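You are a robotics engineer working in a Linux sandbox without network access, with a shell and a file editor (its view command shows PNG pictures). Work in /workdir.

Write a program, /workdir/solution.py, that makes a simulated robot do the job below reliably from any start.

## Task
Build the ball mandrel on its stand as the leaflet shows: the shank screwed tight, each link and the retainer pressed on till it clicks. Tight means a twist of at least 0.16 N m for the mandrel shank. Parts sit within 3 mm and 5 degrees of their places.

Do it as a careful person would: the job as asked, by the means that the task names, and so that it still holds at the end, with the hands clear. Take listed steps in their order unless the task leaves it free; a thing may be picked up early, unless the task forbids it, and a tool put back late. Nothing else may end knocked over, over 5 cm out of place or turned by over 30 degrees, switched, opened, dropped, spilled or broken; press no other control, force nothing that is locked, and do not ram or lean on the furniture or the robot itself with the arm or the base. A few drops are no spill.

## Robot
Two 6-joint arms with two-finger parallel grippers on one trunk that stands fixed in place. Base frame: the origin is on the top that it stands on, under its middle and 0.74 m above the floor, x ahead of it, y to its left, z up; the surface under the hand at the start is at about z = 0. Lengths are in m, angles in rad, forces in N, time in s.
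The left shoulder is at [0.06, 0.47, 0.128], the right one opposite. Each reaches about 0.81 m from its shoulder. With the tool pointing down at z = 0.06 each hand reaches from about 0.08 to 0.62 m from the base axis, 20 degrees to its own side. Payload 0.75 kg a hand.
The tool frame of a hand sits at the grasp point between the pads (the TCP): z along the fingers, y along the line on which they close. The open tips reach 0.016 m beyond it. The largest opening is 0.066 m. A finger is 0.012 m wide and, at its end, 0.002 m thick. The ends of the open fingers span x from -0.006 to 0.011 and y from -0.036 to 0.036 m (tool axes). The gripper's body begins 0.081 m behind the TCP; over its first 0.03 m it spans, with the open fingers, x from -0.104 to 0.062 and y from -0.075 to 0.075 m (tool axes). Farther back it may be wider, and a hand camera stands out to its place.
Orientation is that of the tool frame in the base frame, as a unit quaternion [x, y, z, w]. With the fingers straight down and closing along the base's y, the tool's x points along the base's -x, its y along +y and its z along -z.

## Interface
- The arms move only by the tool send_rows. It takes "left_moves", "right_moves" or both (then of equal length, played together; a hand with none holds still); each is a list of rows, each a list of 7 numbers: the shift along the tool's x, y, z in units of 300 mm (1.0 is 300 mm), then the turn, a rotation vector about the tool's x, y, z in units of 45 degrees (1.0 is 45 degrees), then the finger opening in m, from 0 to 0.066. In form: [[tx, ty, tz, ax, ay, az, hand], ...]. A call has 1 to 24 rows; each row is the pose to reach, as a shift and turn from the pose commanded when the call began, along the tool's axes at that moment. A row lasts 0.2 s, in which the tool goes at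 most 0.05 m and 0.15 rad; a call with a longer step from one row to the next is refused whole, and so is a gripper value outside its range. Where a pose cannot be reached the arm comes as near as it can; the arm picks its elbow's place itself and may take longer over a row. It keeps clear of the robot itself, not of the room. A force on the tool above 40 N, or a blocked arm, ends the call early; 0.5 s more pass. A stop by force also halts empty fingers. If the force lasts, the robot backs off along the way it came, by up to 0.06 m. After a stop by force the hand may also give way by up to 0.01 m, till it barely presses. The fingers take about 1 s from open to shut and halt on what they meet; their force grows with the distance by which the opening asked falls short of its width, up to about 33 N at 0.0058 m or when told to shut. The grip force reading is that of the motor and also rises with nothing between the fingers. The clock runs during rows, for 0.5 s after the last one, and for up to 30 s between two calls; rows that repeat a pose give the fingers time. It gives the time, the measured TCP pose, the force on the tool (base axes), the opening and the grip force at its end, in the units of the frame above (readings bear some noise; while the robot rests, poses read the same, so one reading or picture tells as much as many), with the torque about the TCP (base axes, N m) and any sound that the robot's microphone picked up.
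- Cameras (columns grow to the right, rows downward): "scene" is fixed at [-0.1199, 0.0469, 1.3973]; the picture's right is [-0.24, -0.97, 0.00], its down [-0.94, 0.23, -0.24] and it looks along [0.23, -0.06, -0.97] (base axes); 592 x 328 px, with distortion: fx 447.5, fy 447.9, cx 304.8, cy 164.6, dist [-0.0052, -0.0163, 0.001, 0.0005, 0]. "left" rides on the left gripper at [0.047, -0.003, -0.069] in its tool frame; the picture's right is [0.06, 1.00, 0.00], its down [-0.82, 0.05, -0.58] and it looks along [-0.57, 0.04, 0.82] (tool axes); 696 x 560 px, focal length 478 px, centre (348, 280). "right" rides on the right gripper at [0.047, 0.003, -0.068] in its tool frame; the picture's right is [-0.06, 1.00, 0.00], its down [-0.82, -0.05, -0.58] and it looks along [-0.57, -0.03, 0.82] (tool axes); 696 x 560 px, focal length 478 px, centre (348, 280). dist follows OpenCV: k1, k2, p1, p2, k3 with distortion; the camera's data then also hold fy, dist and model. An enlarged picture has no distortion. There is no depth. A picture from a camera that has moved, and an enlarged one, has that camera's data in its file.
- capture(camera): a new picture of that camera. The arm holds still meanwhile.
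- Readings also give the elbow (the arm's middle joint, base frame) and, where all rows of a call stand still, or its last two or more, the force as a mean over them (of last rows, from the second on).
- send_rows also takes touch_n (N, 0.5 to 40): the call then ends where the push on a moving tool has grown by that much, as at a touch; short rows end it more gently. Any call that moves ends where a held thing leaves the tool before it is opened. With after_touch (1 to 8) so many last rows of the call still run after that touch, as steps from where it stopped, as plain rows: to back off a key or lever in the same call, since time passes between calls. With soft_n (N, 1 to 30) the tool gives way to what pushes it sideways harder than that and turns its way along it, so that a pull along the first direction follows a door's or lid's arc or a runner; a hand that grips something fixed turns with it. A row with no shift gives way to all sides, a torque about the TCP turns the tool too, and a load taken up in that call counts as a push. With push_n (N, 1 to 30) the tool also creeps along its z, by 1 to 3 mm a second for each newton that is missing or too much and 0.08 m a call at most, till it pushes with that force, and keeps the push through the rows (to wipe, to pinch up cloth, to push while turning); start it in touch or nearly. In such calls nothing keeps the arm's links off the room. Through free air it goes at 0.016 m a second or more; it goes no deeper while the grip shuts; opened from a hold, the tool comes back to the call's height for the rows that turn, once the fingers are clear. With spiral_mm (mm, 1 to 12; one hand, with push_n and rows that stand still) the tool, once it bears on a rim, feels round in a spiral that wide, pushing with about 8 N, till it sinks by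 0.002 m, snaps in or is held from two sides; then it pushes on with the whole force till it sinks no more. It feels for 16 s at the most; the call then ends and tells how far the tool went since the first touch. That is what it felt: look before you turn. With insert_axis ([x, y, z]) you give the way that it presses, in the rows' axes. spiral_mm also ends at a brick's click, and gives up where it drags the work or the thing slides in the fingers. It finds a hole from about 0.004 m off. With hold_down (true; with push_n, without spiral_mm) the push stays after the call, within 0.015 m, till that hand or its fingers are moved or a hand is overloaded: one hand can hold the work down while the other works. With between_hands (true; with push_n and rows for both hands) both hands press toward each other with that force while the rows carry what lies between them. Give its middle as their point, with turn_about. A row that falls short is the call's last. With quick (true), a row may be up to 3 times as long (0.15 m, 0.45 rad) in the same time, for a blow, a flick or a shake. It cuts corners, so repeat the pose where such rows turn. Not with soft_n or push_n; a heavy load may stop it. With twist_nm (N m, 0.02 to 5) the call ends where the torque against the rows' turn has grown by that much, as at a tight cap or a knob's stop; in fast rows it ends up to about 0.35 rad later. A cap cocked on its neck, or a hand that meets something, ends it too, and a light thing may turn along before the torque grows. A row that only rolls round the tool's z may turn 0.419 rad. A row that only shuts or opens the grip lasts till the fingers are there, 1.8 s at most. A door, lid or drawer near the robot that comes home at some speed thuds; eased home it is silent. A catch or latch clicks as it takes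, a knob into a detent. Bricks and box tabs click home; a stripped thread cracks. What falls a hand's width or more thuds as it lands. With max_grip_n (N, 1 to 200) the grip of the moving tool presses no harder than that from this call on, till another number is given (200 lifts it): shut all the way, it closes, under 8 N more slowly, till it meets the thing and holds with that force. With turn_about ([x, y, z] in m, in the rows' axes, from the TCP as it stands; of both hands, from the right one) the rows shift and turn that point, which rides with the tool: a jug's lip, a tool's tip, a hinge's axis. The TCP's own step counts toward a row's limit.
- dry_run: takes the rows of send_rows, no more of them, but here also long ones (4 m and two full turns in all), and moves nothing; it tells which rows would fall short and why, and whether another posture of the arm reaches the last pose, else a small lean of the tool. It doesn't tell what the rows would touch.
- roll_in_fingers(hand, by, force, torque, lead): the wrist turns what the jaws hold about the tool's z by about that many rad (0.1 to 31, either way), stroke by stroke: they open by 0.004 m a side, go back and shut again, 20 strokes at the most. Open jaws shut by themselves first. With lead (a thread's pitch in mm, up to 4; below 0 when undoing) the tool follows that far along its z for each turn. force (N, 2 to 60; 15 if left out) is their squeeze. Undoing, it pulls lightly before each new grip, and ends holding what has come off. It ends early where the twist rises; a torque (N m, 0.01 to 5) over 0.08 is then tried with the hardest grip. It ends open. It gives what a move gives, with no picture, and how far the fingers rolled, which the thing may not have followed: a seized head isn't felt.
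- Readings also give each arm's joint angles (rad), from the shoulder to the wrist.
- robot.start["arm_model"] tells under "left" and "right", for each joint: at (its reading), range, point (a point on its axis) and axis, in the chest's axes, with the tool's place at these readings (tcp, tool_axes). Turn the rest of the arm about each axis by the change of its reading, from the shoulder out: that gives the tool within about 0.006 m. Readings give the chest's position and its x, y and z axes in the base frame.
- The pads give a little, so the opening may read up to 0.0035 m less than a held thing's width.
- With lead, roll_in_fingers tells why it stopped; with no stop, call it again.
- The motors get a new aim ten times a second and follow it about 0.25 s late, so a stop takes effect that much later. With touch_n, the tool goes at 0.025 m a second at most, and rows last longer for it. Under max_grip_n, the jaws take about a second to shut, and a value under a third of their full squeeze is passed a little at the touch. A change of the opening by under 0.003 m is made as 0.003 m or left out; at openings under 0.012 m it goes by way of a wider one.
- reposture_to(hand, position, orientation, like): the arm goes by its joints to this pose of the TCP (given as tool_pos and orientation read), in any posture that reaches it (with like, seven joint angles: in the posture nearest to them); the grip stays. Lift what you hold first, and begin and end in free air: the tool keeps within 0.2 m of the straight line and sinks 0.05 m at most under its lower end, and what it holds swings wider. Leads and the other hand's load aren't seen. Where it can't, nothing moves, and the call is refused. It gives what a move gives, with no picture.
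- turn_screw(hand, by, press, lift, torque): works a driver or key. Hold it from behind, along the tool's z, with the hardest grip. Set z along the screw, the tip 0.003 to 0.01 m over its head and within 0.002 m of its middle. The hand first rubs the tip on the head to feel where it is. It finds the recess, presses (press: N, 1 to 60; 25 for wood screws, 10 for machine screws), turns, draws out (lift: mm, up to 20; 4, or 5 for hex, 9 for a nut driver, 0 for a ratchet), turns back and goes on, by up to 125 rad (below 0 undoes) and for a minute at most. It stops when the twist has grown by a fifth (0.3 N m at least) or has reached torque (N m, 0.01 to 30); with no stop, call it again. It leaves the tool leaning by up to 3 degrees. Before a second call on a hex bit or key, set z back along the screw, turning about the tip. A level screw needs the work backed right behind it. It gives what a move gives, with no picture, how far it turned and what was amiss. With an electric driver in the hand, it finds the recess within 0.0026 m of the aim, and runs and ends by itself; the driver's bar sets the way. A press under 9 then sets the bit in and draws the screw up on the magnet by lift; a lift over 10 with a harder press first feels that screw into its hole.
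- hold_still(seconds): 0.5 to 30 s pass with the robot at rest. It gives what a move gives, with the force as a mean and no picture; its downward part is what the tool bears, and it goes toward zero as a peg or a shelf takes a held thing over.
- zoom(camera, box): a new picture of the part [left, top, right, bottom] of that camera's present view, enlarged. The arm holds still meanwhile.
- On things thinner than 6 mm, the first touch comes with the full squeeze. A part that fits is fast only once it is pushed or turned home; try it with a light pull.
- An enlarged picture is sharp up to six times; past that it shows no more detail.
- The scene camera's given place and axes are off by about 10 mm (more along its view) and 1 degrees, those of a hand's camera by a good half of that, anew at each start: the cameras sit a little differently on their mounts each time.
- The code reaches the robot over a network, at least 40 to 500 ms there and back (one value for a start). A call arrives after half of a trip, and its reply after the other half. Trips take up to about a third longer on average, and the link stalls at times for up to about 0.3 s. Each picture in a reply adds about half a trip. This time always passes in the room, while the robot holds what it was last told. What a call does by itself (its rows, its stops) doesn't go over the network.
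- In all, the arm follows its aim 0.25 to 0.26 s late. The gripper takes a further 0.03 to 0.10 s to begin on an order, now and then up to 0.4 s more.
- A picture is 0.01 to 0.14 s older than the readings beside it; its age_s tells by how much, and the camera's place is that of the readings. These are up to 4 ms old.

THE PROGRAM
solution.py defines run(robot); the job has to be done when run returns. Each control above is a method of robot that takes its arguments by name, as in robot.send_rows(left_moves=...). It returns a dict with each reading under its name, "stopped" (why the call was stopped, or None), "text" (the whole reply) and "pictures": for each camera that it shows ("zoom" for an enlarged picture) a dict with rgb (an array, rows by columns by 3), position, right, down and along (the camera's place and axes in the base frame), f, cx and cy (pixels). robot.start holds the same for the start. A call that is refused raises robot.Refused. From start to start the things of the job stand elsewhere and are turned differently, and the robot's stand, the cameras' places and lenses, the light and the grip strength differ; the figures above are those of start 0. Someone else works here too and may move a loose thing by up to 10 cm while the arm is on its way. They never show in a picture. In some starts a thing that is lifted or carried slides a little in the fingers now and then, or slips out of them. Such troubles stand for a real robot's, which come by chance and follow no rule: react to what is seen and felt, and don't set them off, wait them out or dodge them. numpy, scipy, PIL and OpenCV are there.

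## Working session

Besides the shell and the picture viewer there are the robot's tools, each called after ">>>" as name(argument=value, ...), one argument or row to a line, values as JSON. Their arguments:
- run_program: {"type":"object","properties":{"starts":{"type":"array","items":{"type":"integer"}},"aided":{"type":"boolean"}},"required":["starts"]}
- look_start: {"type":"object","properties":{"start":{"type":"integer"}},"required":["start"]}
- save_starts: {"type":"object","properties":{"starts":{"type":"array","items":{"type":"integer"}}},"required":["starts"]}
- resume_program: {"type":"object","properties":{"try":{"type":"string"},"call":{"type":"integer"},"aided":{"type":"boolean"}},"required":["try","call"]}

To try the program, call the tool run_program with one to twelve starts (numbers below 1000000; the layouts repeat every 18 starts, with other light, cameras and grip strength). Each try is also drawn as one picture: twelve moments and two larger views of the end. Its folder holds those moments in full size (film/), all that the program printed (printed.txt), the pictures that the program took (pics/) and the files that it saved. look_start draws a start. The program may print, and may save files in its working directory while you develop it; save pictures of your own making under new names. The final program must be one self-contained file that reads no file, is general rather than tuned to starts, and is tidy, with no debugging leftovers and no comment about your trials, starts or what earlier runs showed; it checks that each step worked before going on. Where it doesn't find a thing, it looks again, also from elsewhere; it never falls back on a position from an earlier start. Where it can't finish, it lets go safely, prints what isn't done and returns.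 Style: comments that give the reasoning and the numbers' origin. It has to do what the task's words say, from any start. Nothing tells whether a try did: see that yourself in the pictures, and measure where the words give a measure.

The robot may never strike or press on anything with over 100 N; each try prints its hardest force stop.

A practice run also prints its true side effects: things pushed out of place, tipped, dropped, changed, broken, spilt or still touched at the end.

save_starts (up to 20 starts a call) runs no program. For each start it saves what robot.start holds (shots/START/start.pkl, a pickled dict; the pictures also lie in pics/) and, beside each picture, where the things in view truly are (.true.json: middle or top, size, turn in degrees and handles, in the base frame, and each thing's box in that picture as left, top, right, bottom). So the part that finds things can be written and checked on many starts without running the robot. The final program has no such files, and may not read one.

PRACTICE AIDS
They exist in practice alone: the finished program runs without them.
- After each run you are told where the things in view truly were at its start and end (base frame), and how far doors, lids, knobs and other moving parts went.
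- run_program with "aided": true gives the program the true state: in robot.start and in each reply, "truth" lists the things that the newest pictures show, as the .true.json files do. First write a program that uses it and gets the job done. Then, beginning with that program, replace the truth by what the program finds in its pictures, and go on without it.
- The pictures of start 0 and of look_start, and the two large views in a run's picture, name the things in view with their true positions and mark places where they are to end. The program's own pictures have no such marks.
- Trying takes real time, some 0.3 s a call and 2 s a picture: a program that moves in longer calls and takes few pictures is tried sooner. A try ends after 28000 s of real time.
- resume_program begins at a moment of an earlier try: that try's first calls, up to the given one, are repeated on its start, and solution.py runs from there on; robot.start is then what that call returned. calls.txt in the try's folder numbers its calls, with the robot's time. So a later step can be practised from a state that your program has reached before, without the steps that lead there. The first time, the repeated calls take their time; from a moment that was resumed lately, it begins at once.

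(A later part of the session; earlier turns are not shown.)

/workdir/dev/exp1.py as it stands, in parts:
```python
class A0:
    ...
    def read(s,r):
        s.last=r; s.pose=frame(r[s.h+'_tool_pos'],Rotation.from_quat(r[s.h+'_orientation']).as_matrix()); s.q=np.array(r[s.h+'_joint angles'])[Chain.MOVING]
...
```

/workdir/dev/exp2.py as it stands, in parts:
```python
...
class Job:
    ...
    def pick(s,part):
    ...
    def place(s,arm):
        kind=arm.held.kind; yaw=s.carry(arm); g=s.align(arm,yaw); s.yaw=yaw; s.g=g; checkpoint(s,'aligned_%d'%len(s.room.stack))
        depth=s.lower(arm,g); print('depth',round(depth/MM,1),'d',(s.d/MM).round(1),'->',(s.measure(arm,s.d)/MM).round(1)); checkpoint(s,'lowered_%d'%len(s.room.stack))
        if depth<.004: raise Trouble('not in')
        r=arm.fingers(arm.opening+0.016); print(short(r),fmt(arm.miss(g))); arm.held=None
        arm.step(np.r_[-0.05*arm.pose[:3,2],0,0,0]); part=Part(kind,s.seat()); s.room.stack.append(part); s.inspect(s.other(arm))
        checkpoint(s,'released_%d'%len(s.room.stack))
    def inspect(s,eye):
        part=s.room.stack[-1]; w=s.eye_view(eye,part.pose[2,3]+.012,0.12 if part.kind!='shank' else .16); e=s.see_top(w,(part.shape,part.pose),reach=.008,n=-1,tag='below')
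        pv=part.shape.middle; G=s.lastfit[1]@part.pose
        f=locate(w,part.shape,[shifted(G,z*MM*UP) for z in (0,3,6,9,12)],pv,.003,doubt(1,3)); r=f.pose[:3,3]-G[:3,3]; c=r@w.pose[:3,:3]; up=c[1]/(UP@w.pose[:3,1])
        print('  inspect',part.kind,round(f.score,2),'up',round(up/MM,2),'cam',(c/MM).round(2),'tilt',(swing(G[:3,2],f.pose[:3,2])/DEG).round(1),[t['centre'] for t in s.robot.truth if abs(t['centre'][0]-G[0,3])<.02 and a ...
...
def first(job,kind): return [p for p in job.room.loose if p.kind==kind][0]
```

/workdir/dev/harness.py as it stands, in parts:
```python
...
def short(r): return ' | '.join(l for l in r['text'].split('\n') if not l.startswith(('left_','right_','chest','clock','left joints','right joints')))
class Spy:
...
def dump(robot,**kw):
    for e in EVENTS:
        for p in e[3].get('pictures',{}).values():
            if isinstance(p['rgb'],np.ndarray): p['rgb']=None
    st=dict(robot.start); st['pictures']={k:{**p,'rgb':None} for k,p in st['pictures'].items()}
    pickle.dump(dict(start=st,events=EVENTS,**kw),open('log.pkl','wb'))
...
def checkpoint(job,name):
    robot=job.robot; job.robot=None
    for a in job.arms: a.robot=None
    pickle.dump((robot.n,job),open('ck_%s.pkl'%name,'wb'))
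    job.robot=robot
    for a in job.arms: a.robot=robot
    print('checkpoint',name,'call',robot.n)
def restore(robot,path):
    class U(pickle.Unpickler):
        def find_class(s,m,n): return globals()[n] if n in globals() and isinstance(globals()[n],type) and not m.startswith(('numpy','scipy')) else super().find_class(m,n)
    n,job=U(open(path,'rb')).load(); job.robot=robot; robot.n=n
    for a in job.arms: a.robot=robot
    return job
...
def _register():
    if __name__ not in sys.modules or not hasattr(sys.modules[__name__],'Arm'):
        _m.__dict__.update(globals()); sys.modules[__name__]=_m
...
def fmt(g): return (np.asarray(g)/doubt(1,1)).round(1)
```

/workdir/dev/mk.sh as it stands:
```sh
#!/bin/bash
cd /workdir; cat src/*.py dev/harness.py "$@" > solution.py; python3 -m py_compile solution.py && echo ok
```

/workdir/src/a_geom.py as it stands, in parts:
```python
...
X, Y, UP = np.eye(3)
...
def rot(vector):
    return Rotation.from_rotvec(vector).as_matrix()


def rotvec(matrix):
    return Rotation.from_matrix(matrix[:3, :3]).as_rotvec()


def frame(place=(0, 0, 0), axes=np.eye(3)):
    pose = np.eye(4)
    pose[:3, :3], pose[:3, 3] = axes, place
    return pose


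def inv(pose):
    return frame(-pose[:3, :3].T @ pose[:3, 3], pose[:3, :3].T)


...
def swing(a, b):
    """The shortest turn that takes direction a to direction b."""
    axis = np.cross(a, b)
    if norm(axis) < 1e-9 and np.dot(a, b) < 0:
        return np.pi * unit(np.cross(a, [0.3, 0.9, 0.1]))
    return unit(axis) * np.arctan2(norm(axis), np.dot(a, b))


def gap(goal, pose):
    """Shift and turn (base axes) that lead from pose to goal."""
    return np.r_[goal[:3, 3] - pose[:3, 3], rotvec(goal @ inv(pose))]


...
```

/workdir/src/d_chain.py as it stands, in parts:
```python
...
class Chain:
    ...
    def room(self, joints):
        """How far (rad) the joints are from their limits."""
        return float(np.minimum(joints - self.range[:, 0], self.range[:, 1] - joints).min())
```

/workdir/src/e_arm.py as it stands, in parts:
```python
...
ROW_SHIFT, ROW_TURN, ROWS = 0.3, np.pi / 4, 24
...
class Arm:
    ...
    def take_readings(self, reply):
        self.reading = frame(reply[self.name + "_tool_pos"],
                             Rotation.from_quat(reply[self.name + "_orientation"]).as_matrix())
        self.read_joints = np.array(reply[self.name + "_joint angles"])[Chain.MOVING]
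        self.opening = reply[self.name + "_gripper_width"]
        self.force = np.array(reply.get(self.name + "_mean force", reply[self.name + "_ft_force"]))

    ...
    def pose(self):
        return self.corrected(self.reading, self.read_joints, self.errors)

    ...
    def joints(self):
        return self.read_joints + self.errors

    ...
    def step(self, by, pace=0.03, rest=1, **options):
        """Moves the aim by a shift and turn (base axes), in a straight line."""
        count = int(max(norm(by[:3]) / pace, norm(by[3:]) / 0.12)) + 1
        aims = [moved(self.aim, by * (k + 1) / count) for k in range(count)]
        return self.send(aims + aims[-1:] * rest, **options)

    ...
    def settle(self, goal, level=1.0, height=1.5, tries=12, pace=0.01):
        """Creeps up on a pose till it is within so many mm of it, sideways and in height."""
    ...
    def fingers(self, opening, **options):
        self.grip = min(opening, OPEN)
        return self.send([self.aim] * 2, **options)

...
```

View /workdir/runs/013_start0/film.png

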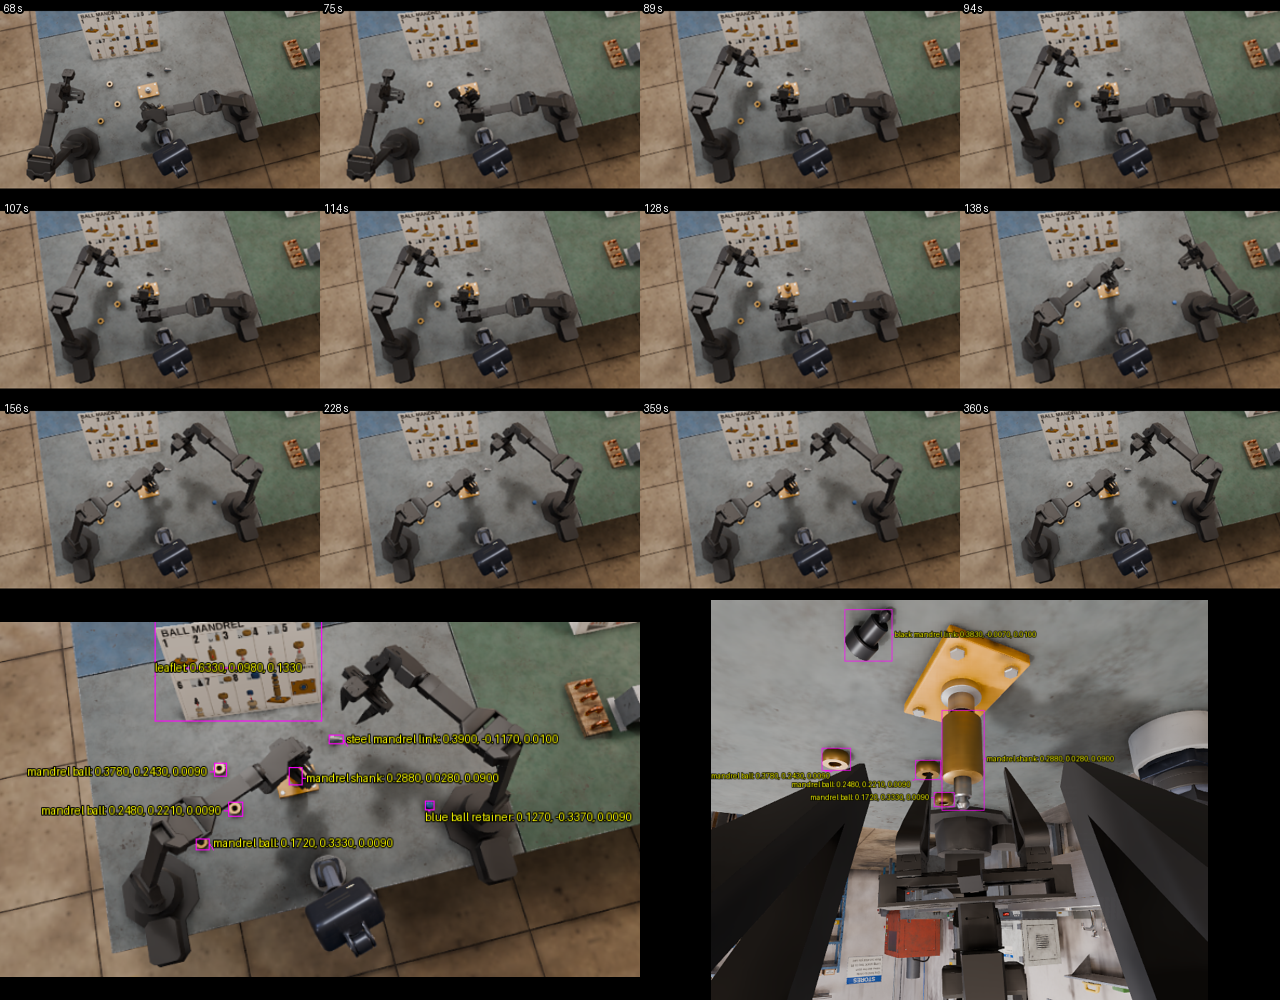

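```bash
cd /workdir && cat > dev/run4.py <<'E'
def roll(arm,angle,pace=0.4,lead=0.0,rest=1,**opt):
    n=int(abs(angle)/pace)+1; a=[angle*(k+1)/n for k in range(n)]+[angle]*rest
    rows=[[0,0,float(x*lead/2/np.pi/ROW_SHIFT),0,0,float(x/ROW_TURN),float(arm.grip)] for x in a]
    r=arm.robot.send_rows(**{arm.name+'_moves':rows},**opt); arm.take_readings(r)
    arm.cut_short=bool(r['stopped'])
    arm.aim=arm.reading if arm.cut_short else arm.aim@frame(angle*lead/2/np.pi*UP,rot(angle*UP))
    return r
def st(tag,arm,r,g):
    print(tag,'off',fmt(np.r_[g[:3,3]-arm.pose[:3,3],swing(arm.pose[:3,2],-UP)])[:5],'j6 %.2f'%arm.joints[5],'lag',fmt(gap(arm.aim,arm.reading)),'F',arm.force.round(1),'T',r[arm.name+'_ft_torque'],'w',arm.opening,r[arm.name+'_grasp_force'],'t',r['clock'],short(r)[:200])
def run(robot):
    robot=Spy(robot); _register()
    try:
        job=restore(robot,'/workdir/runs/013_start0/ck_above.pkl'); arm,eye=job.arms; g=job.g; part=job.room.stack[-1]
        print(arm.chain.range)
        for stroke in range(5):
            st('back',arm,roll(arm,-2.7-arm.joints[5]),g)
            G=frame(g[:3,3]-stroke*.0018*UP,rot(swing(arm.pose[:3,2],-UP))@arm.pose[:3,:3]); print(arm.settle(G,.6,2))
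            st('shut',arm,arm.fingers(0,max_grip_n=15),g); job.inspect(eye)
            for k in range(3):
                st('  turn',arm,roll(arm,1.8,0.25,lead=.002,rest=2,twist_nm=0.3),g)
                if arm.cut_short: break
            job.inspect(eye); cut=arm.cut_short
            st('open',arm,arm.fingers(0.052),g)
            checkpoint(job,'stroke%d'%stroke)
    finally: dump(robot)
E
dev/mk.sh dev/exp2.py dev/run4.py
```

```text
ok
```

>>> resume_program(
  try="013_start0",
  call=112,
  aided=true,
)

```text
start 0: the program ran to its end; ended at 237 s after 65 calls; force stops 0; side effects: none; picture: runs/014_start0/film.png
truly, at the start (base frame, m): mandrel ball middle [0.378, 0.243, 0.009], turned 76.0 degrees; mandrel ball middle [0.248, 0.221, 0.009], turned -169.0 degrees; mandrel ball middle [0.172, 0.333, 0.009], turned -177.0 degrees; mandrel shank middle [0.141, 0.006, 0.019], turned 127.0 degrees; steel mandrel link middle [0.39, -0.117, 0.01], turned -103.0 degrees; black mandrel link middle [0.383, -0.007, 0.01], turned -112.0 degrees; blue ball retainer middle [0.127, -0.337, 0.009], turned -135.0 degrees; leaflet middle [0.633, 0.098, 0.133], turned -95.0 degrees
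truly, at the end (base frame, m): mandrel ball middle [0.378, 0.243, 0.009], turned 76.0 degrees; mandrel ball middle [0.248, 0.221, 0.009], turned -169.0 degrees; mandrel ball middle [0.172, 0.333, 0.009], turned -177.0 degrees; mandrel shank middle [0.288, 0.028, 0.09], turned -174.0 degrees; steel mandrel link middle [0.39, -0.117, 0.01], turned -103.0 degrees; black mandrel link middle [0.383, -0.007, 0.01], turned -112.0 degrees; blue ball retainer middle [0.127, -0.337, 0.009], turned -135.0 degrees; leaflet middle [0.633, 0.098, 0.133], turned -95.0 degrees
 0.001 m and 0.227 rad)
  turn off [ 0.3  0.4  9.  -0.4 -0.3] j6 -3.10 lag [ 0.2  0.3 -1.3  4.3  0.1 50.4] F [ 6.  -8.7 -0.2] T [0.14, 0.27, -0.02] w 0.0376 13.2 t 220.2 left hand out of reach, approached as far as the arm can: row 1 (row 1: joint 6 at its end (1 is at the shoulder); short by 0.001 m and 0.227 rad)
  below 0.95 [0.89 0.03 0.75] cam [-0.79  0.6  -0.6 ] [ 0.7  0.7 -0. ]
  inspect shank 0.65 up 5.28 cam [ 0.13  4.98 -1.46] tilt [-1.8 -1.1  0. ] [[0.288, 0.028, 0.09]]
open off [ 1.6  0.8  8.8 -0.4 -0.3] j6 -3.10 lag [ 1.4  0.7 -1.5  4.3  0.1 50.7] F [ 5.2 -8.7 -1.2] T [0.02, 0.08, 0.03] w 0.0516 0.1 t 222.2 
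checkpoint stroke3 call 164
back off [ 2.4  1.2  8.7 -0.3 -0.2] j6 -3.10 lag [ 2.3  1.1 -1.6  2.5  0.2 27.9] F [ 4.5 -8.5 -1.7] T [0.0, 0.09, -0.01] w 0.0516 0.0 t 223.2 left hand out of reach, approached as far as the arm can: row 1 (row 1: joint 6 at its end (1 is at the shoulder); short by 0.001 m and 0.192 rad)
False
shut off [-1.2  2.3  4.   0.6  0.1] j6 -3.10 lag [-0.2 -0.6  0.   0.  -0.2 -0. ] F [ 5.  -9.  -0.7] T [0.15, 0.08, 0.02] w 0.0376 13.1 t 231.1 
  below 0.95 [1.01 0.17 0.8 ] cam [-0.96  0.68 -0.54] [ 0.6  0.7 -0.1]
  inspect shank 0.66 up 5.27 cam [ 0.1   4.98 -1.52] tilt [-1.7 -1.1  0. ] [[0.288, 0.028, 0.09]]
  turn off [-1.1  2.3  4.   0.6  0.1] j6 -3.10 lag [  -0.1   -0.6   -0.6   -7.6   -2.1 -102.8] F [ 1.2 -4.  -1.8] T [0.03, 0.1, 0.01] w 0.0376 13.1 t 232.7 left hand out of reach, approached as far as the arm can: row 1 (row 1: joint 6 at its end (1 is at the shoulder); short by 0.001 m and 0.227 rad)
  turn off [-1.1  2.3  4.   0.6  0.1] j6 -3.10 lag [ -0.2  -0.6  -1.1  11.4   2.9 153.3] F [ 5.  -9.   0.6] T [0.15, 0.17, 0.02] w 0.0376 13.1 t 233.7 left hand out of reach, approached as far as the arm can: row 1 (row 1: joint 6 at its end (1 is at the shoulder); short by 0.001 m and 0.227 rad)
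  turn off [-1.2  2.3  4.   0.6  0.1] j6 -3.10 lag [-0.2 -0.6 -1.7  3.8  0.8 50.5] F [ 1.9 -2.4 -1.5] T [-0.03, 0.09, 0.0] w 0.0376 13.6 t 234.7 left hand out of reach, approached as far as the arm can: row 1 (row 1: joint 6 at its end (1 is at the shoulder); short by 0.001 m and 0.227 rad)
  below 0.94 [1.04 0.24 0.78] cam [-1.03  0.67 -0.49] [ 0.6  0.7 -0.1]
  inspect shank 0.66 up 5.31 cam [ 0.09  5.02 -1.62] tilt [-1.7 -1.2  0. ] [[0.288, 0.028, 0.09]]
open off [-0.8  2.3  3.7  0.6  0.1] j6 -3.10 lag [ 0.1 -0.6 -2.   3.8  0.8 50.5] F [ 1.5 -2.5 -3.8] T [-0.22, -0.02, 0.03] w 0.0516 0.1 t 236.7 
checkpoint stroke4 call 177
```

```bash
cd /workdir && cut -c1-260 runs/014_start0/printed.txt | head -50
```

```text
[[-3.0543  3.0543]
 [-1.8151  1.2217]
 [ 0.0349  3.1067]
 [-3.0543  3.0543]
 [-1.8326  2.1991]
 [-3.0543  3.0543]]
back off [ 0.8  1.   1.4 -0.4 -0.3] j6 2.77 lag [-1.   0.6 -2.6  0.1  0.4  0.2] F [-0.3  1.3  1.5] T [-0.01, 0.04, 0.0] w 0.056 0.1 t 159.0 
True
shut off [ 0.4 -0.4 -1.   0.1  0.3] j6 2.77 lag [-0.7 -1.1  8.5 -1.  -0.4 -0.1] F [ 4.7 -8.3 -0.7] T [0.14, 0.23, 0.0] w 0.0376 12.5 t 170.9 
  below 0.95 [0.66 0.41 0.64] cam [-0.76  0.65 -0.14] [ 0.7  0.7 -0. ]
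  inspect shank 0.72 up 7.1 cam [ 0.12  6.7  -2.38] tilt [-1.6 -1.1  0. ] [[0.288, 0.028, 0.091]]
  turn off [-0.7  0.5 -0.8  0.3  0.5] j6 0.98 lag [-1.8 -0.2  8.1 -0.8 -0.1 -0.9] F [ 3.1 -6.6 -1.9] T [0.1, 0.11, 0.06] w 0.0376 13.1 t 174.3 
  turn off [ 0.6  1.2 -0.6  0.3  0.7] j6 -0.82 lag [-0.7  0.5  7.7 -0.8  0.  -0.4] F [ 0.9 -2.2 -0.8] T [-0.13, 0.04, 0.08] w 0.0378 13.3 t 177.1 
  turn off [ 1.   0.3 -0.5  0.   0.3] j6 -2.62 lag [-0.3 -0.4  7.2 -1.1 -0.4 -0.4] F [ 0.1 -0.5 -0.1] T [-0.17, 0.02, 0.06] w 0.0376 13.1 t 179.9 
  below 0.96 [0.71 0.12 0.89] cam [-0.68  0.78 -0.49] [ 0.7  0.6 -0. ]
  inspect shank 0.72 up 5.53 cam [ 0.05  5.23 -1.66] tilt [-1.5 -0.9  0. ] [[0.288, 0.028, 0.09]]
open off [ 0.8  0.3 -0.7  0.   0.4] j6 -2.63 lag [-0.4 -0.4  7.  -1.  -0.2 -0. ] F [ 0.9 -2.2 -1.8] T [0.07, 0.08, 0.01] w 0.0516 0.0 t 181.9 
checkpoint stroke0 call 128
back off [ 1.1 -0.4 -0.8 -0.1  0.3] j6 -2.56 lag [-0.1 -1.   6.9 -1.2 -0.4 -0. ] F [ 0.4  0.8 -2.6] T [-0.11, -0.01, -0.03] w 0.0516 0.0 t 183.1 
True
shut off [ 0.4  0.3  2.6  0.1 -0. ] j6 -2.56 lag [ 0.4  0.6 -1.5 -0.1  0.5 -0.2] F [-1.5  2.5  1.3] T [-0.26, -0.11, 0.04] w 0.0376 12.9 t 189.9 
  below 0.95 [ 0.87 -0.21  1.01] cam [-0.67  0.78 -0.87] [ 0.6  0.6 -0. ]
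  inspect shank 0.72 up 5.47 cam [ 0.09  5.16 -1.51] tilt [-1.4 -0.9  0. ] [[0.288, 0.028, 0.09]]
  turn off [ 0.2  0.2  2.7  0.  -0.1] j6 -3.09 lag [  0.2   0.5  -1.9  -6.2  -0.4 -72.8] F [-2.7  3.2  0.5] T [0.07, 0.0, 0.06] w 0.0376 13.2 t 191.8 left hand out of reach, approached as far as the arm can: row 3 (row 3: joint 6 at its end (1 is at the should
  turn off [ 0.3  0.2  2.8 -0.1 -0. ] j6 -3.09 lag [   0.2    0.5   -2.4  -14.4   -1.6 -175.6] F [-0.5  0.5  1.2] T [-0.14, 0.28, 0.05] w 0.0376 12.9 t 192.9 left hand out of reach, approached as far as the arm can: row 1 (row 1: joint 6 at its end (1 is at th
  turn off [ 0.2  0.3  2.8 -0.1  0.1] j6 -3.09 lag [ 0.2  0.5 -2.9  6.2  1.2 80.7] F [-3.9  6.   0. ] T [-0.33, 0.17, 0.12] w 0.0376 13.1 t 193.8 left hand out of reach, approached as far as the arm can: row 1 (row 1: joint 6 at its end (1 is at the shoulder);
  below 0.95 [ 0.85 -0.09  0.88] cam [-0.71  0.69 -0.72] [ 0.7  0.7 -0. ]
  inspect shank 0.68 up 5.06 cam [ 0.12  4.78 -1.27] tilt [-1.9 -1.2  0. ] [[0.288, 0.028, 0.09]]
open off [ 0.7 -0.1  2.7 -0.3  0.1] j6 -3.10 lag [ 0.6  0.2 -3.1  6.1  1.1 80.9] F [-4.6  8.8 -1.4] T [-0.17, -0.12, -0.01] w 0.0516 0.0 t 195.8 
checkpoint stroke1 call 140
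back off [ 1.2  1.1  2.6 -0.3  0.2] j6 -3.10 lag [ 1.1  1.4 -3.2  4.3  1.1 58.6] F [-0.4  1.2  2.1] T [0.14, 0.12, 0.0] w 0.0516 0.1 t 196.9 left hand out of reach, approached as far as the arm can: row 1 (row 1: joint 6 at its end (1 is at the shoulder); shor
False
shut off [-0.8  2.3  1.  -0.2 -0.4] j6 -3.10 lag [-1.   0.  -0.7  0.2 -0.3 -0.2] F [-4.4  7.1 -1. ] T [-0.08, -0.35, -0.03] w 0.0376 12.9 t 203.4 
  below 0.96 [ 0.83 -0.07  0.88] cam [-0.7  0.7 -0.7] [ 0.7  0.7 -0. ]
  inspect shank 0.66 up 5.1 cam [ 0.12  4.82 -1.29] tilt [-1.9 -1.1  0. ] [[0.288, 0.028, 0.09]]
  turn off [-0.8  2.3  1.  -0.2 -0.4] j6 -3.10 lag [  -1.    -0.    -1.3   -8.3   -0.5 -102.9] F [-3.4  6.8  0.1] T [-0.06, -0.31, -0.01] w 0.0376 13.5 t 205.0 left hand out of reach, approached as far as the arm can: row 1 (row 1: joint 6 at its end (1 is at 
  turn off [-0.8  2.3  1.  -0.2 -0.4] j6 -3.10 lag [ -1.1  -0.   -1.8  12.7   0.5 153.1] F [ 0.4 -1.1  3.5] T [0.25, 0.15, -0.01] w 0.0376 12.3 t 206.0 left hand out of reach, approached as far as the arm can: row 1 (row 1: joint 6 at its end (1 is at the shou
  turn off [-0.7  2.2  1.1 -0.3 -0.2] j6 -3.10 lag [-1.  -0.1 -2.3  4.1  0.1 50.4] F [-4.6  9.3 -0.3] T [-0.32, 0.14, 0.05] w 0.0376 13.2 t 207.0 left hand out of reach, approached as far as the arm can: row 1 (row 1: joint 6 at its end (1 is at the shoulder);
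  below 0.94 [0.81 0.04 0.78] cam [-0.73  0.64 -0.57] [ 0.7  0.7 -0. ]
  inspect shank 0.69 up 5.09 cam [ 0.13  4.81 -1.24] tilt [-2.  -1.2  0. ] [[0.288, 0.028, 0.09]]
open off [ 0.5  3.7  1.1 -0.2 -0.1] j6 -3.10 lag [ 0.1  1.4 -2.3  4.3  0.2 50.5] F [-0.3  1.3  0.4] T [0.16, 0.14, 0.0] w 0.0516 0.0 t 209.0 
checkpoint stroke2 call 152
back off [ 1.2  4.   1.5 -0.2 -0.1] j6 -3.10 lag [ 0.9  1.7 -1.9  2.5  0.1 27.9] F [ 0.7 -1.5  1.7] T [0.15, 0.09, 0.0] w 0.0516 0.1 t 210.0 left hand out of reach, approached as far as the arm can: row 1 (row 1: joint 6 at its end (1 is at the shoulder); shor
False
shut off [ 0.3  0.4  9.  -0.5 -0.2] j6 -3.10 lag [ 0.3  0.3  0.4  0.1  0.1 -0. ] F [ 5.1 -9.3  0.1] T [0.24, -0.05, -0.01] w 0.0376 13.3 t 216.7 
  below 0.95 [ 0.86 -0.02  0.81] cam [-0.75  0.65 -0.65] [ 0.7  0.7 -0. ]
  inspect shank 0.65 up 5.28 cam [ 0.13  4.99 -1.48] tilt [-1.7 -1.   0. ] [[0.288, 0.028, 0.09]]
  turn off [ 0.3  0.4  9.  -0.4 -0.3] j6 -3.10 lag [   0.3    0.3   -0.2   -8.4   -0.1 -102.8] F [  6.2 -10.4   0.3] T [0.17, 0.2, -0.02] w 0.0376 12.9 t 218.3 left hand out of reach, approached as far as the arm can: row 1 (row 1: joint 6 at its end (1 is at 
  turn off [ 0.3  0.4  9.  -0.4 -0.3] j6 -3.10 lag [  0.2   0.3  -0.7  12.8   0.1 153.2] F [ 5.5 -9.9  0.6] T [0.12, 0.26, -0.03] w 0.0376 12.5 t 219.2 left hand out of reach, approached as far as the arm can: row 1 (row 1: joint 6 at its end (1 is at the shou
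  turn off [ 0.3  0.4  9.  -0.4 -0.3] j6 -3.10 lag [ 0.2  0.3 -1.3  4.3  0.1 50.4] F [ 6.  -8.7 -0.2] T [0.14, 0.27, -0.02] w 0.0376 13.2 t 220.2 left hand out of reach, approached as far as the arm can: row 1 (row 1: joint 6 at its end (1 is at the shoulder);
```

```bash
cd /workdir && python3 - <<'E'
s=open('dev/run4.py').read()
i=s.index('def run(robot)')
s=s[:i]+'''def run(robot):
    robot=Spy(robot); _register()
    try:
        job=restore(robot,'/workdir/runs/014_start0/ck_stroke0.pkl'); arm,eye=job.arms; g=job.g; part=job.room.stack[-1]
        for stroke in range(1,7):
            st('back',arm,roll(arm,arm.joints[5]-2.7),g)
            G=frame(g[:3,3]-min(stroke,4)*.0016*UP,rot(swing(arm.pose[:3,2],-UP))@arm.pose[:3,:3]); n=robot.n; print(arm.settle(G,1,4),robot.n-n)
            st('shut',arm,arm.fingers(0,max_grip_n=15),g)
            for k in range(3 if stroke<3 else 9):
                st('  turn',arm,roll(arm,1.8 if stroke<3 else .6,0.25 if stroke<3 else .1,lead=.00175,rest=2,twist_nm=0.25),g)
                if arm.cut_short: break
            job.inspect(eye); cut=arm.cut_short
            checkpoint(job,'turned%d'%stroke)
            st('open',arm,arm.fingers(0.052),g)
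            checkpoint(job,'stroke%d'%stroke)
            if cut: break
    finally: dump(robot)
'''
open('dev/run4.py','w').write(s)
E
dev/mk.sh dev/exp2.py dev/run4.py
```

```text
ok
```

>>> resume_program(
  try="014_start0",
  call=128,
  aided=true,
)

```text
start 0: the program ran to its end; ended at 286 s after 48 calls; force stops 0; side effects: none; picture: runs/015_start0/film.png
truly, at the start (base frame, m): mandrel ball middle [0.378, 0.243, 0.009], turned 76.0 degrees; mandrel ball middle [0.248, 0.221, 0.009], turned -169.0 degrees; mandrel ball middle [0.172, 0.333, 0.009], turned -177.0 degrees; mandrel shank middle [0.141, 0.006, 0.019], turned 127.0 degrees; steel mandrel link middle [0.39, -0.117, 0.01], turned -103.0 degrees; black mandrel link middle [0.383, -0.007, 0.01], turned -112.0 degrees; blue ball retainer middle [0.127, -0.337, 0.009], turned -135.0 degrees; leaflet middle [0.633, 0.098, 0.133], turned -95.0 degrees
truly, at the end (base frame, m): mandrel ball middle [0.378, 0.243, 0.009], turned 76.0 degrees; mandrel ball middle [0.248, 0.221, 0.009], turned -169.0 degrees; mandrel ball middle [0.172, 0.333, 0.009], turned -177.0 degrees; mandrel shank middle [0.288, 0.028, 0.084], turned 165.0 degrees; steel mandrel link middle [0.39, -0.117, 0.01], turned -103.0 degrees; black mandrel link middle [0.383, -0.007, 0.01], turned -112.0 degrees; blue ball retainer middle [0.127, -0.337, 0.009], turned -135.0 degrees; leaflet middle [0.633, 0.098, 0.133], turned -95.0 degrees
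.15, -0.12, 0.05] w 0.0378 13.1 t 247.4 
  below 0.93 [1.27 0.32 0.64] cam [-1.27  0.53 -0.48] [ 0.7  0.7 -0.1]
  inspect shank 0.69 up 1.29 cam [ 0.05  1.22 -0.46] tilt [-1.2 -0.8  0. ] [[0.288, 0.028, 0.085]]
checkpoint turned3 call 159
open off [ 1.7 -0.3  3.9 -0.2 -0. ] j6 -2.70 lag [-1.3 -0.6  0.2 -0.6  0.2 -0.3] F [-1.7  3.   0.4] T [0.14, 0.17, 0.0] w 0.0518 0.1 t 249.4 
checkpoint stroke3 call 160
back off [ 1.9  0.9  4.2  0.1 -0.2] j6 2.69 lag [-1.1  0.6  0.4 -0.2 -0.   0.3] F [-0.2  2.  -1. ] T [0.02, -0.03, -0.04] w 0.0518 0.1 t 253.2 
True 3
shut off [ 0.2 -0.7  5.8 -0.2 -0. ] j6 2.69 lag [-0.1  0.7  2.  -0.4  0.1  0. ] F [ 0.6 -1.8  0.6] T [0.21, 0.15, 0.0] w 0.0372 13.2 t 259.0 
  turn off [-0.8 -0.9  5.8  0.1 -0.1] j6 2.09 lag [-1.1  0.5  1.9 -0.2  0.  -0.4] F [ 0.5 -0.9 -0.2] T [-0.03, 0.2, 0.07] w 0.0372 12.9 t 261.4 
  turn off [-1.4 -0.3  6.   0.1  0.1] j6 1.50 lag [-1.7  1.1  2.  -0.2  0.2 -1. ] F [ 1.2 -2.4 -0.2] T [0.1, 0.18, 0.06] w 0.0372 12.7 t 263.9 
  turn off [-1.5  0.9  6.2  0.3  0.4] j6 0.89 lag [-1.8  2.2  2.   0.1  0.5 -0.4] F [ 0.5 -1.8  0. ] T [-0.09, -0.25, 0.03] w 0.0372 12.8 t 266.3 
  turn off [-0.9  1.6  6.3  0.5  0.2] j6 0.29 lag [-1.3  3.   1.9  0.3  0.4 -0.4] F [ 0.1 -1.6 -0.5] T [-0.2, -0.14, 0.08] w 0.0372 12.6 t 268.7 
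  turn off [-0.1  2.   6.4  0.5  0.2] j6 -0.31 lag [-0.5  3.4  1.9  0.2  0.3 -0.1] F [ 3.2 -7.8  0.9] T [-0.23, -0.12, 0.06] w 0.0372 12.9 t 271.1 
  turn off [0.5 1.5 6.7 0.3 0. ] j6 -0.88 lag [ 0.1  2.8  2.  -0.1  0.1 -1.8] F [  5.  -11.5   3.7] T [0.19, 0.09, 0.3] w 0.0372 13.0 t 274.7 
  turn off [-1.9 -0.8  6.7  0.  -0. ] j6 -1.48 lag [-2.3  0.6  1.8 -0.3  0.1 -1.8] F [ 0.2 -1.4 -0.1] T [0.24, 0.13, 0.23] w 0.0376 13.4 t 277.1 
  turn off [-12.    0.    6.8   1.2   1.1] j6 -2.08 lag [-12.5   1.3   2.1   0.8   1.2  -3.1] F [ 7.7 -9.7 -1.2] T [0.17, 0.0, 0.32] w 0.0332 13.9 t 279.9 
  turn off [-18.5   9.2   6.3   3.6   2.5] j6 -2.51 lag [0. 0. 0. 0. 0. 0.] F [ 3.2 -5.1 -0.4] T [0.18, -0.01, 0.01] w 0.0212 6.5 t 282.7 stopped in row 6 (left hand): the torque grew by the amount asked; the commanded pose is now the measured one
  below 0.95 [ 1.11 -0.08  0.83] cam [-0.95  0.62 -0.81] [ 0.7  0.6 -0.1]
  inspect shank 0.8 up 0.49 cam [0.06 0.47 0.83] tilt [ 0.9  0.4 -0. ] [[0.288, 0.028, 0.084]]
checkpoint turned4 call 175
open off [-17.6   8.1   6.6   3.3   2.3] j6 -2.51 lag [ 1.  -1.1  0.3 -0.3 -0.2  0.2] F [ 2.2 -3.2  0.6] T [0.04, -0.06, -0.03] w 0.0516 0.2 t 285.4 
checkpoint stroke4 call 176
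```

```bash
cd /workdir && cut -c1-300 runs/015_start0/printed.txt | head -80
```

```text
back off [ 1.   0.7 -1.   0.2  0.4] j6 2.69 lag [-0.3 -0.   6.7 -0.8 -0.2  0.3] F [ 1.7 -3.3 -1.3] T [-0.1, -0.17, -0.01] w 0.0516 0.1 t 185.7 
True 2
shut off [ 0.4 -0.8 -1.   0.1  0.1] j6 2.70 lag [ 0.5 -0.5 -0.2 -0.5  0.2 -0. ] F [-0.2  0.4  2.8] T [0.26, 0.17, 0.04] w 0.0372 13.2 t 190.1 
  turn off [-1.2  0.6 -0.7  0.6  0.2] j6 0.91 lag [-1.2  0.8 -0.3 -0.   0.3 -0.8] F [-0.2 -1.4  0.1] T [-0.1, 0.02, 0.08] w 0.0372 13.6 t 192.9 
  turn off [ 0.5  1.5 -0.6  0.7  0.2] j6 -0.90 lag [ 0.5  1.8 -0.8  0.1  0.3 -0.3] F [-2.4  2.4 -0.1] T [-0.16, -0.23, 0.02] w 0.0372 12.9 t 195.7 
  turn off [ 1.1  0.   0.   0.2 -0.2] j6 -2.69 lag [ 1.1  0.3 -0.7 -0.4 -0.1 -0.6] F [-2.2  3.7  2.5] T [-0.02, 0.2, 0.04] w 0.0372 13.2 t 198.5 
  below 0.94 [1.2  0.22 0.66] cam [-1.16  0.53 -0.54] [ 0.7  0.7 -0.1]
  inspect shank 0.74 up 4.19 cam [ 0.1   3.96 -1.3 ] tilt [-1.3 -0.8  0. ] [[0.288, 0.028, 0.088]]
checkpoint turned1 call 136
open off [0.4 0.6 0.2 0.4 0.1] j6 -2.70 lag [ 0.4  0.9 -0.5 -0.2  0.2 -0.2] F [-0.4  1.   1.6] T [0.15, 0.14, 0.01] w 0.0522 0.0 t 200.5 
checkpoint stroke1 call 137
back off [-0.9 -0.2  0.9  0.3  0.2] j6 2.70 lag [-0.9  0.1  0.2 -0.2  0.2 -0.2] F [-1.5  3.9 -1.3] T [-0.11, -0.05, -0.01] w 0.0522 0.1 t 204.3 
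True 0
shut off [-0.   0.4  0.8  0.2  0.2] j6 2.70 lag [-0.   0.6  0.1 -0.4  0.2 -0.2] F [-1.8  3.1  0.1] T [-0.12, -0.35, 0.03] w 0.0376 12.7 t 206.3 
  turn off [-0.3  0.6  1.2  0.4  0.2] j6 0.90 lag [-0.4  0.9  0.  -0.1  0.3 -0.4] F [ 0.2 -1.1  0.4] T [0.31, -0.06, 0.0] w 0.0376 13.0 t 209.1 
  turn off [0.3 0.7 1.9 0.5 0. ] j6 -0.90 lag [ 0.1  1.   0.1 -0.1  0.1 -0.3] F [ 0.3 -1.6  1.8] T [0.21, 0.3, 0.09] w 0.0376 13.4 t 211.9 
  turn off [ 0.3  0.2  2.3  0.4 -0. ] j6 -2.69 lag [ 0.1  0.5  0.  -0.2  0.1 -0.6] F [ 3.  -5.8  4.5] T [0.11, 0.22, 0.04] w 0.0376 13.0 t 214.7 
  below 0.95 [1.21 0.21 0.69] cam [-1.17  0.56 -0.56] [ 0.7  0.7 -0.1]
  inspect shank 0.7 up 2.58 cam [ 0.02  2.44 -0.64] tilt [-1.5 -0.9  0. ] [[0.288, 0.028, 0.087]]
checkpoint turned2 call 143
open off [0.2 0.3 3.8 0.4 0.1] j6 -2.70 lag [ 0.   0.6  1.6 -0.2  0.2 -0.2] F [ 2.3 -4.5  1.5] T [-0.02, 0.0, 0.01] w 0.0516 0.1 t 216.7 
checkpoint stroke2 call 144
back off [-1.3 -0.2  1.5  0.3  0.2] j6 2.69 lag [-1.5  0.1 -0.7 -0.2  0.3  0.2] F [-3.   4.4  0.3] T [0.05, -0.06, -0.04] w 0.0516 0.1 t 220.5 
True 3
shut off [ 0.2 -1.5  2.4 -0.1 -0. ] j6 2.70 lag [-2.6 -1.7  0.2 -0.5  0.2 -0.3] F [ 0.7 -0.   0.9] T [0.03, 0.18, -0.03] w 0.0378 13.0 t 226.0 
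  turn off [-0.8 -1.2  2.6  0.1 -0. ] j6 2.11 lag [-3.6 -1.4  0.3 -0.3  0.2 -0.7] F [ 1.8 -1.1  1.6] T [0.26, 0.19, 0.02] w 0.0378 12.2 t 228.4 
  turn off [-1.7 -0.6  2.8  0.3  0.2] j6 1.51 lag [-4.6 -0.8  0.3 -0.1  0.5 -0.9] F [ 3.2 -5.2  0.6] T [0.22, -0.01, 0.02] w 0.0378 12.9 t 230.7 
  turn off [-1.6  0.7  2.9  0.6  0.2] j6 0.91 lag [-4.5  0.5  0.2  0.2  0.5 -0.8] F [ 3.3 -4.7 -0.1] T [0.24, -0.07, 0.06] w 0.0378 12.9 t 233.1 
  turn off [-1.   1.9  3.1  0.9  0.4] j6 0.31 lag [-4.   1.7  0.3  0.4  0.6 -0.8] F [ 1.4 -2.1 -0.3] T [-0.17, -0.01, 0.09] w 0.0378 12.6 t 235.5 
  turn off [0.  2.4 3.  0.5 0.2] j6 -0.30 lag [-3.   2.2  0.   0.1  0.5 -0.5] F [ 0.6 -2.1  0.4] T [-0.24, -0.07, 0.05] w 0.0378 12.5 t 237.9 
  turn off [1.  2.1 3.2 0.4 0.1] j6 -0.89 lag [-2.   1.9  0.  -0.   0.3 -0.4] F [ 2.4 -4.6  3.1] T [0.13, 0.29, 0.02] w 0.0378 12.2 t 240.3 
  turn off [ 1.6  1.5  3.7  0.3 -0. ] j6 -1.50 lag [-1.4  1.2  0.4 -0.1  0.2 -0.2] F [ 3.9 -6.7  5.1] T [0.08, 0.11, 0.04] w 0.0378 13.3 t 242.6 
  turn off [ 1.9  0.4  3.7  0.1 -0.1] j6 -2.09 lag [-1.1  0.1  0.2 -0.3  0.1 -0.5] F [ 2.4 -4.5  5.2] T [0.13, 0.01, 0.03] w 0.0378 12.7 t 245.0 
  turn off [ 1.7 -0.6  3.8 -0.3 -0.2] j6 -2.69 lag [-1.2 -0.9  0.1 -0.7  0.1 -0.6] F [-2.6  5.4  0.5] T [-0.15, -0.12, 0.05] w 0.0378 13.1 t 247.4 
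  below 0.93 [1.27 0.32 0.64] cam [-1.27  0.53 -0.48] [ 0.7  0.7 -0.1]
  inspect shank 0.69 up 1.29 cam [ 0.05  1.22 -0.46] tilt [-1.2 -0.8  0. ] [[0.288, 0.028, 0.085]]
checkpoint turned3 call 159
open off [ 1.7 -0.3  3.9 -0.2 -0. ] j6 -2.70 lag [-1.3 -0.6  0.2 -0.6  0.2 -0.3] F [-1.7  3.   0.4] T [0.14, 0.17, 0.0] w 0.0518 0.1 t 249.4 
checkpoint stroke3 call 160
back off [ 1.9  0.9  4.2  0.1 -0.2] j6 2.69 lag [-1.1  0.6  0.4 -0.2 -0.   0.3] F [-0.2  2.  -1. ] T [0.02, -0.03, -0.04] w 0.0518 0.1 t 253.2 
True 3
shut off [ 0.2 -0.7  5.8 -0.2 -0. ] j6 2.69 lag [-0.1  0.7  2.  -0.4  0.1  0. ] F [ 0.6 -1.8  0.6] T [0.21, 0.15, 0.0] w 0.0372 13.2 t 259.0 
  turn off [-0.8 -0.9  5.8  0.1 -0.1] j6 2.09 lag [-1.1  0.5  1.9 -0.2  0.  -0.4] F [ 0.5 -0.9 -0.2] T [-0.03, 0.2, 0.07] w 0.0372 12.9 t 261.4 
  turn off [-1.4 -0.3  6.   0.1  0.1] j6 1.50 lag [-1.7  1.1  2.  -0.2  0.2 -1. ] F [ 1.2 -2.4 -0.2] T [0.1, 0.18, 0.06] w 0.0372 12.7 t 263.9 
  turn off [-1.5  0.9  6.2  0.3  0.4] j6 0.89 lag [-1.8  2.2  2.   0.1  0.5 -0.4] F [ 0.5 -1.8  0. ] T [-0.09, -0.25, 0.03] w 0.0372 12.8 t 266.3 
  turn off [-0.9  1.6  6.3  0.5  0.2] j6 0.29 lag [-1.3  3.   1.9  0.3  0.4 -0.4] F [ 0.1 -1.6 -0.5] T [-0.2, -0.14, 0.08] w 0.0372 12.6 t 268.7 
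  turn off [-0.1  2.   6.4  0.5  0.2] j6 -0.31 lag [-0.5  3.4  1.9  0.2  0.3 -0.1] F [ 3.2 -7.8  0.9] T [-0.23, -0.12, 0.06] w 0.0372 12.9 t 271.1 
  turn off [0.5 1.5 6.7 0.3 0. ] j6 -0.88 lag [ 0.1  2.8  2.  -0.1  0.1 -1.8] F [  5.  -11.5   3.7] T [0.19, 0.09, 0.3] w 0.0372 13.0 t 274.7 
  turn off [-1.9 -0.8  6.7  0.  -0. ] j6 -1.48 lag [-2.3  0.6  1.8 -0.3  0.1 -1.8] F [ 0.2 -1.4 -0.1] T [0.24, 0.13, 0.23] w 0.0376 13.4 t 277.1 
  turn off [-12.    0.    6.8   1.2   1.1] j6 -2.08 lag [-12.5   1.3   2.1   0.8   1.2  -3.1] F [ 7.7 -9.7 -1.2] T [0.17, 0.0, 0.32] w 0.0332 13.9 t 279.9 
  turn off [-18.5   9.2   6.3   3.6   2.5] j6 -2.51 lag [0. 0. 0. 0. 0. 0.] F [ 3.2 -5.1 -0.4] T [0.18, -0.01, 0.01] w 0.0212 6.5 t 282.7 stopped in row 6 (left hand): the torque grew by the amount asked; the commanded pose is now the measured one
  below 0.95 [ 1.11 -0.08  0.83] cam [-0.95  0.62 -0.81] [ 0.7  0.6 -0.1]
  inspect shank 0.8 up 0.49 cam [0.06 0.47 0.83] tilt [ 0.9  0.4 -0. ] [[0.288, 0.028, 0.084]]
checkpoint turned4 call 175
open off [-17.6   8.1   6.6   3.3   2.3] j6 -2.51 lag [ 1.  -1.1  0.3 -0.3 -0.2  0.2] F [ 2.2 -3.2  0.6] T [0.04, -0.06, -0.03] w 0.0516 0.2 t 285.4 
checkpoint stroke4 call 176
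```

```bash
cd /workdir && python3 - <<'E'
s=open('dev/run4.py').read()
i=s.index('def run(robot)')
open('dev/exp3.py','w').write(s[:i])
s='''def run(robot):
    robot=Spy(robot); _register()
    try:
        job=restore(robot,'/workdir/runs/015_start0/ck_stroke3.pkl'); arm,eye=job.arms; g=job.g; part=job.room.stack[-1]
        st('back',arm,roll(arm,arm.joints[5]-2.7),g)
        G=frame(g[:3,3]-.016*UP,rot(swing(arm.pose[:3,2],-UP))@arm.pose[:3,:3]); n=robot.n; print(arm.settle(G,1,4),robot.n-n)
        st('shut',arm,arm.fingers(0,max_grip_n=200),g)
        for k in range(3):
            st('  turn',arm,roll(arm,1.8,.12,lead=.00175,rest=2,twist_nm=0.15),g)
            if arm.cut_short: break
        job.inspect(eye)
        for k in range(12):
            r=roll(arm,.03,.015,rest=2); st('  fine',arm,r,g)
            if r[arm.name+'_ft_torque'][2]>.5: break
        st('relax',arm,roll(arm,float(-rotvec(inv(arm.reading)@arm.aim)[2]),.05,rest=2),g)
        st('open',arm,arm.fingers(0.056),g)
        job.inspect(eye); arm.step(np.r_[0,0,.07,0,0,0])
        checkpoint(job,'tight')
        part=first(job,'ball'); arm=job.pick(part); checkpoint(job,'ball1'); job.place(arm)
    finally: dump(robot)
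'''
open('dev/run4.py','w').write(s)
E
dev/mk.sh dev/exp2.py dev/exp3.py dev/run4.py
```

```text
ok
```

>>> resume_program(
  try="015_start0",
  call=160,
  aided=true,
)

```text
start 0: the program crashed; ended at 302 s after 29 calls; force stops 0; side effects: none; picture: runs/016_start0/film.png
truly, at the start (base frame, m): mandrel ball middle [0.378, 0.243, 0.009], turned 76.0 degrees; mandrel ball middle [0.248, 0.221, 0.009], turned -169.0 degrees; mandrel ball middle [0.172, 0.333, 0.009], turned -177.0 degrees; mandrel shank middle [0.141, 0.006, 0.019], turned 127.0 degrees; steel mandrel link middle [0.39, -0.117, 0.01], turned -103.0 degrees; black mandrel link middle [0.383, -0.007, 0.01], turned -112.0 degrees; blue ball retainer middle [0.127, -0.337, 0.009], turned -135.0 degrees; leaflet middle [0.633, 0.098, 0.133], turned -95.0 degrees
truly, at the end (base frame, m): mandrel ball middle [0.324, 0.264, 0.009], turned 70.0 degrees; mandrel ball middle [0.248, 0.221, 0.009], turned -169.0 degrees; mandrel ball middle [0.172, 0.333, 0.009], turned -177.0 degrees; mandrel shank middle [0.288, 0.028, 0.084], turned 165.0 degrees; steel mandrel link middle [0.39, -0.117, 0.01], turned -103.0 degrees; black mandrel link middle [0.383, -0.007, 0.01], turned -112.0 degrees; blue ball retainer middle [0.127, -0.337, 0.009], turned -135.0 degrees; leaflet middle [0.633, 0.098, 0.133], turned -95.0 degrees
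 -0.24] w 0.037 33.0 t 272.3 stopped in row 16 (left hand): the torque grew by the amount asked; the commanded pose is now the measured one
  below 0.94 [ 0.97 -0.03  0.69] cam [-0.84  0.51 -0.66] [ 0.7  0.7 -0.1]
  inspect shank 0.72 up 0.13 cam [-0.03  0.12  0.05] tilt [-1.6 -1.2  0. ] [[0.288, 0.028, 0.084]]
  fine off [ 0.3  0.4 17.1  0.4  0.1] j6 -0.83 lag [ 0.   0.   0.  -0.1 -0.  -1.7] F [ 2.1 -3.1  2.8] T [0.36, 0.43, -0.07] w 0.037 32.3 t 274.7 
  fine off [ 0.3  0.4 17.1  0.3  0.1] j6 -0.83 lag [ 0.   0.   0.  -0.3 -0.  -3.4] F [ 1.7 -3.2  0.7] T [0.2, 0.32, 0.24] w 0.037 32.6 t 276.5 
  fine off [ 0.3  0.4 17.1  0.3  0.1] j6 -0.85 lag [ 0.   0.   0.  -0.3 -0.1 -4.1] F [ 0.4 -1.7 -0.3] T [0.09, 0.19, 0.35] w 0.037 32.8 t 278.3 
  fine off [ 0.3  0.4 17.1  0.3  0.2] j6 -0.88 lag [ 0.   0.   0.  -0.3 -0.  -3.9] F [-1.2  1.2  0.4] T [0.08, 0.15, 0.3] w 0.037 32.6 t 280.1 
  fine off [ 0.3  0.4 17.1  0.3  0.1] j6 -0.91 lag [ 0.   0.   0.  -0.3 -0.1 -3.9] F [-1.8  2.5 -0.1] T [-0.01, 0.07, 0.35] w 0.037 32.2 t 281.8 
  fine off [ 0.2  0.4 17.1  0.4  0. ] j6 -0.94 lag [ 0.   0.   0.  -0.2 -0.2 -4. ] F [-2.2  3.4  0.1] T [-0.17, 0.06, 0.4] w 0.037 33.5 t 283.6 
  fine off [ 0.2  0.2 17.1  0.3  0.1] j6 -0.95 lag [-0.1 -0.1 -0.1 -0.4 -0.1 -5. ] F [-3.7  4.4 -0. ] T [-0.16, -0.06, 0.56] w 0.037 32.5 t 285.4 
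relax off [ 0.2  0.2 17.2  0.3  0.1] j6 -0.95 lag [-0.1 -0.1  0.  -0.  -0.  -0.1] F [-0.3  1.3  0.5] T [0.0, 0.17, -0.24] w 0.037 33.0 t 286.9 
open off [ 0.1  0.3 17.1  0.3  0. ] j6 -0.93 lag [-0.2  0.  -0.1 -0.2 -0.1 -1.5] F [0.1 0.6 0.1] T [0.16, 0.14, -0.06] w 0.056 0.1 t 288.6 
  below 0.92 [1.   0.1  0.75] cam [-0.93  0.61 -0.58] [ 0.6  0.7 -0. ]
  inspect shank 0.72 up 0.09 cam [0.05 0.08 0.  ] tilt [-1.5 -1.1  0. ] [[0.288, 0.028, 0.084]]
checkpoint tight call 183
pick ball left 30 [ 0.75  0.13  2.28 -0.77  0.35  1.18]
 seen 0.03 [-20.1  -1.7  -1.4  -0.8  -0.8   0. ]
Traceback (most recent call last):
  File "solution.py", line 1141, in run
    part=first(job,'ball'); arm=job.pick(part); checkpoint(job,'ball1'); job.place(arm)
                                ~~~~~~~~^^^^^^
  File "solution.py", line 975, in pick
    if f.score<0.4: raise Trouble('not seen')
                    ^^^^^^^^^^^^^^^^^^^^^^^^^
<run_path>.Trouble: not seen
```

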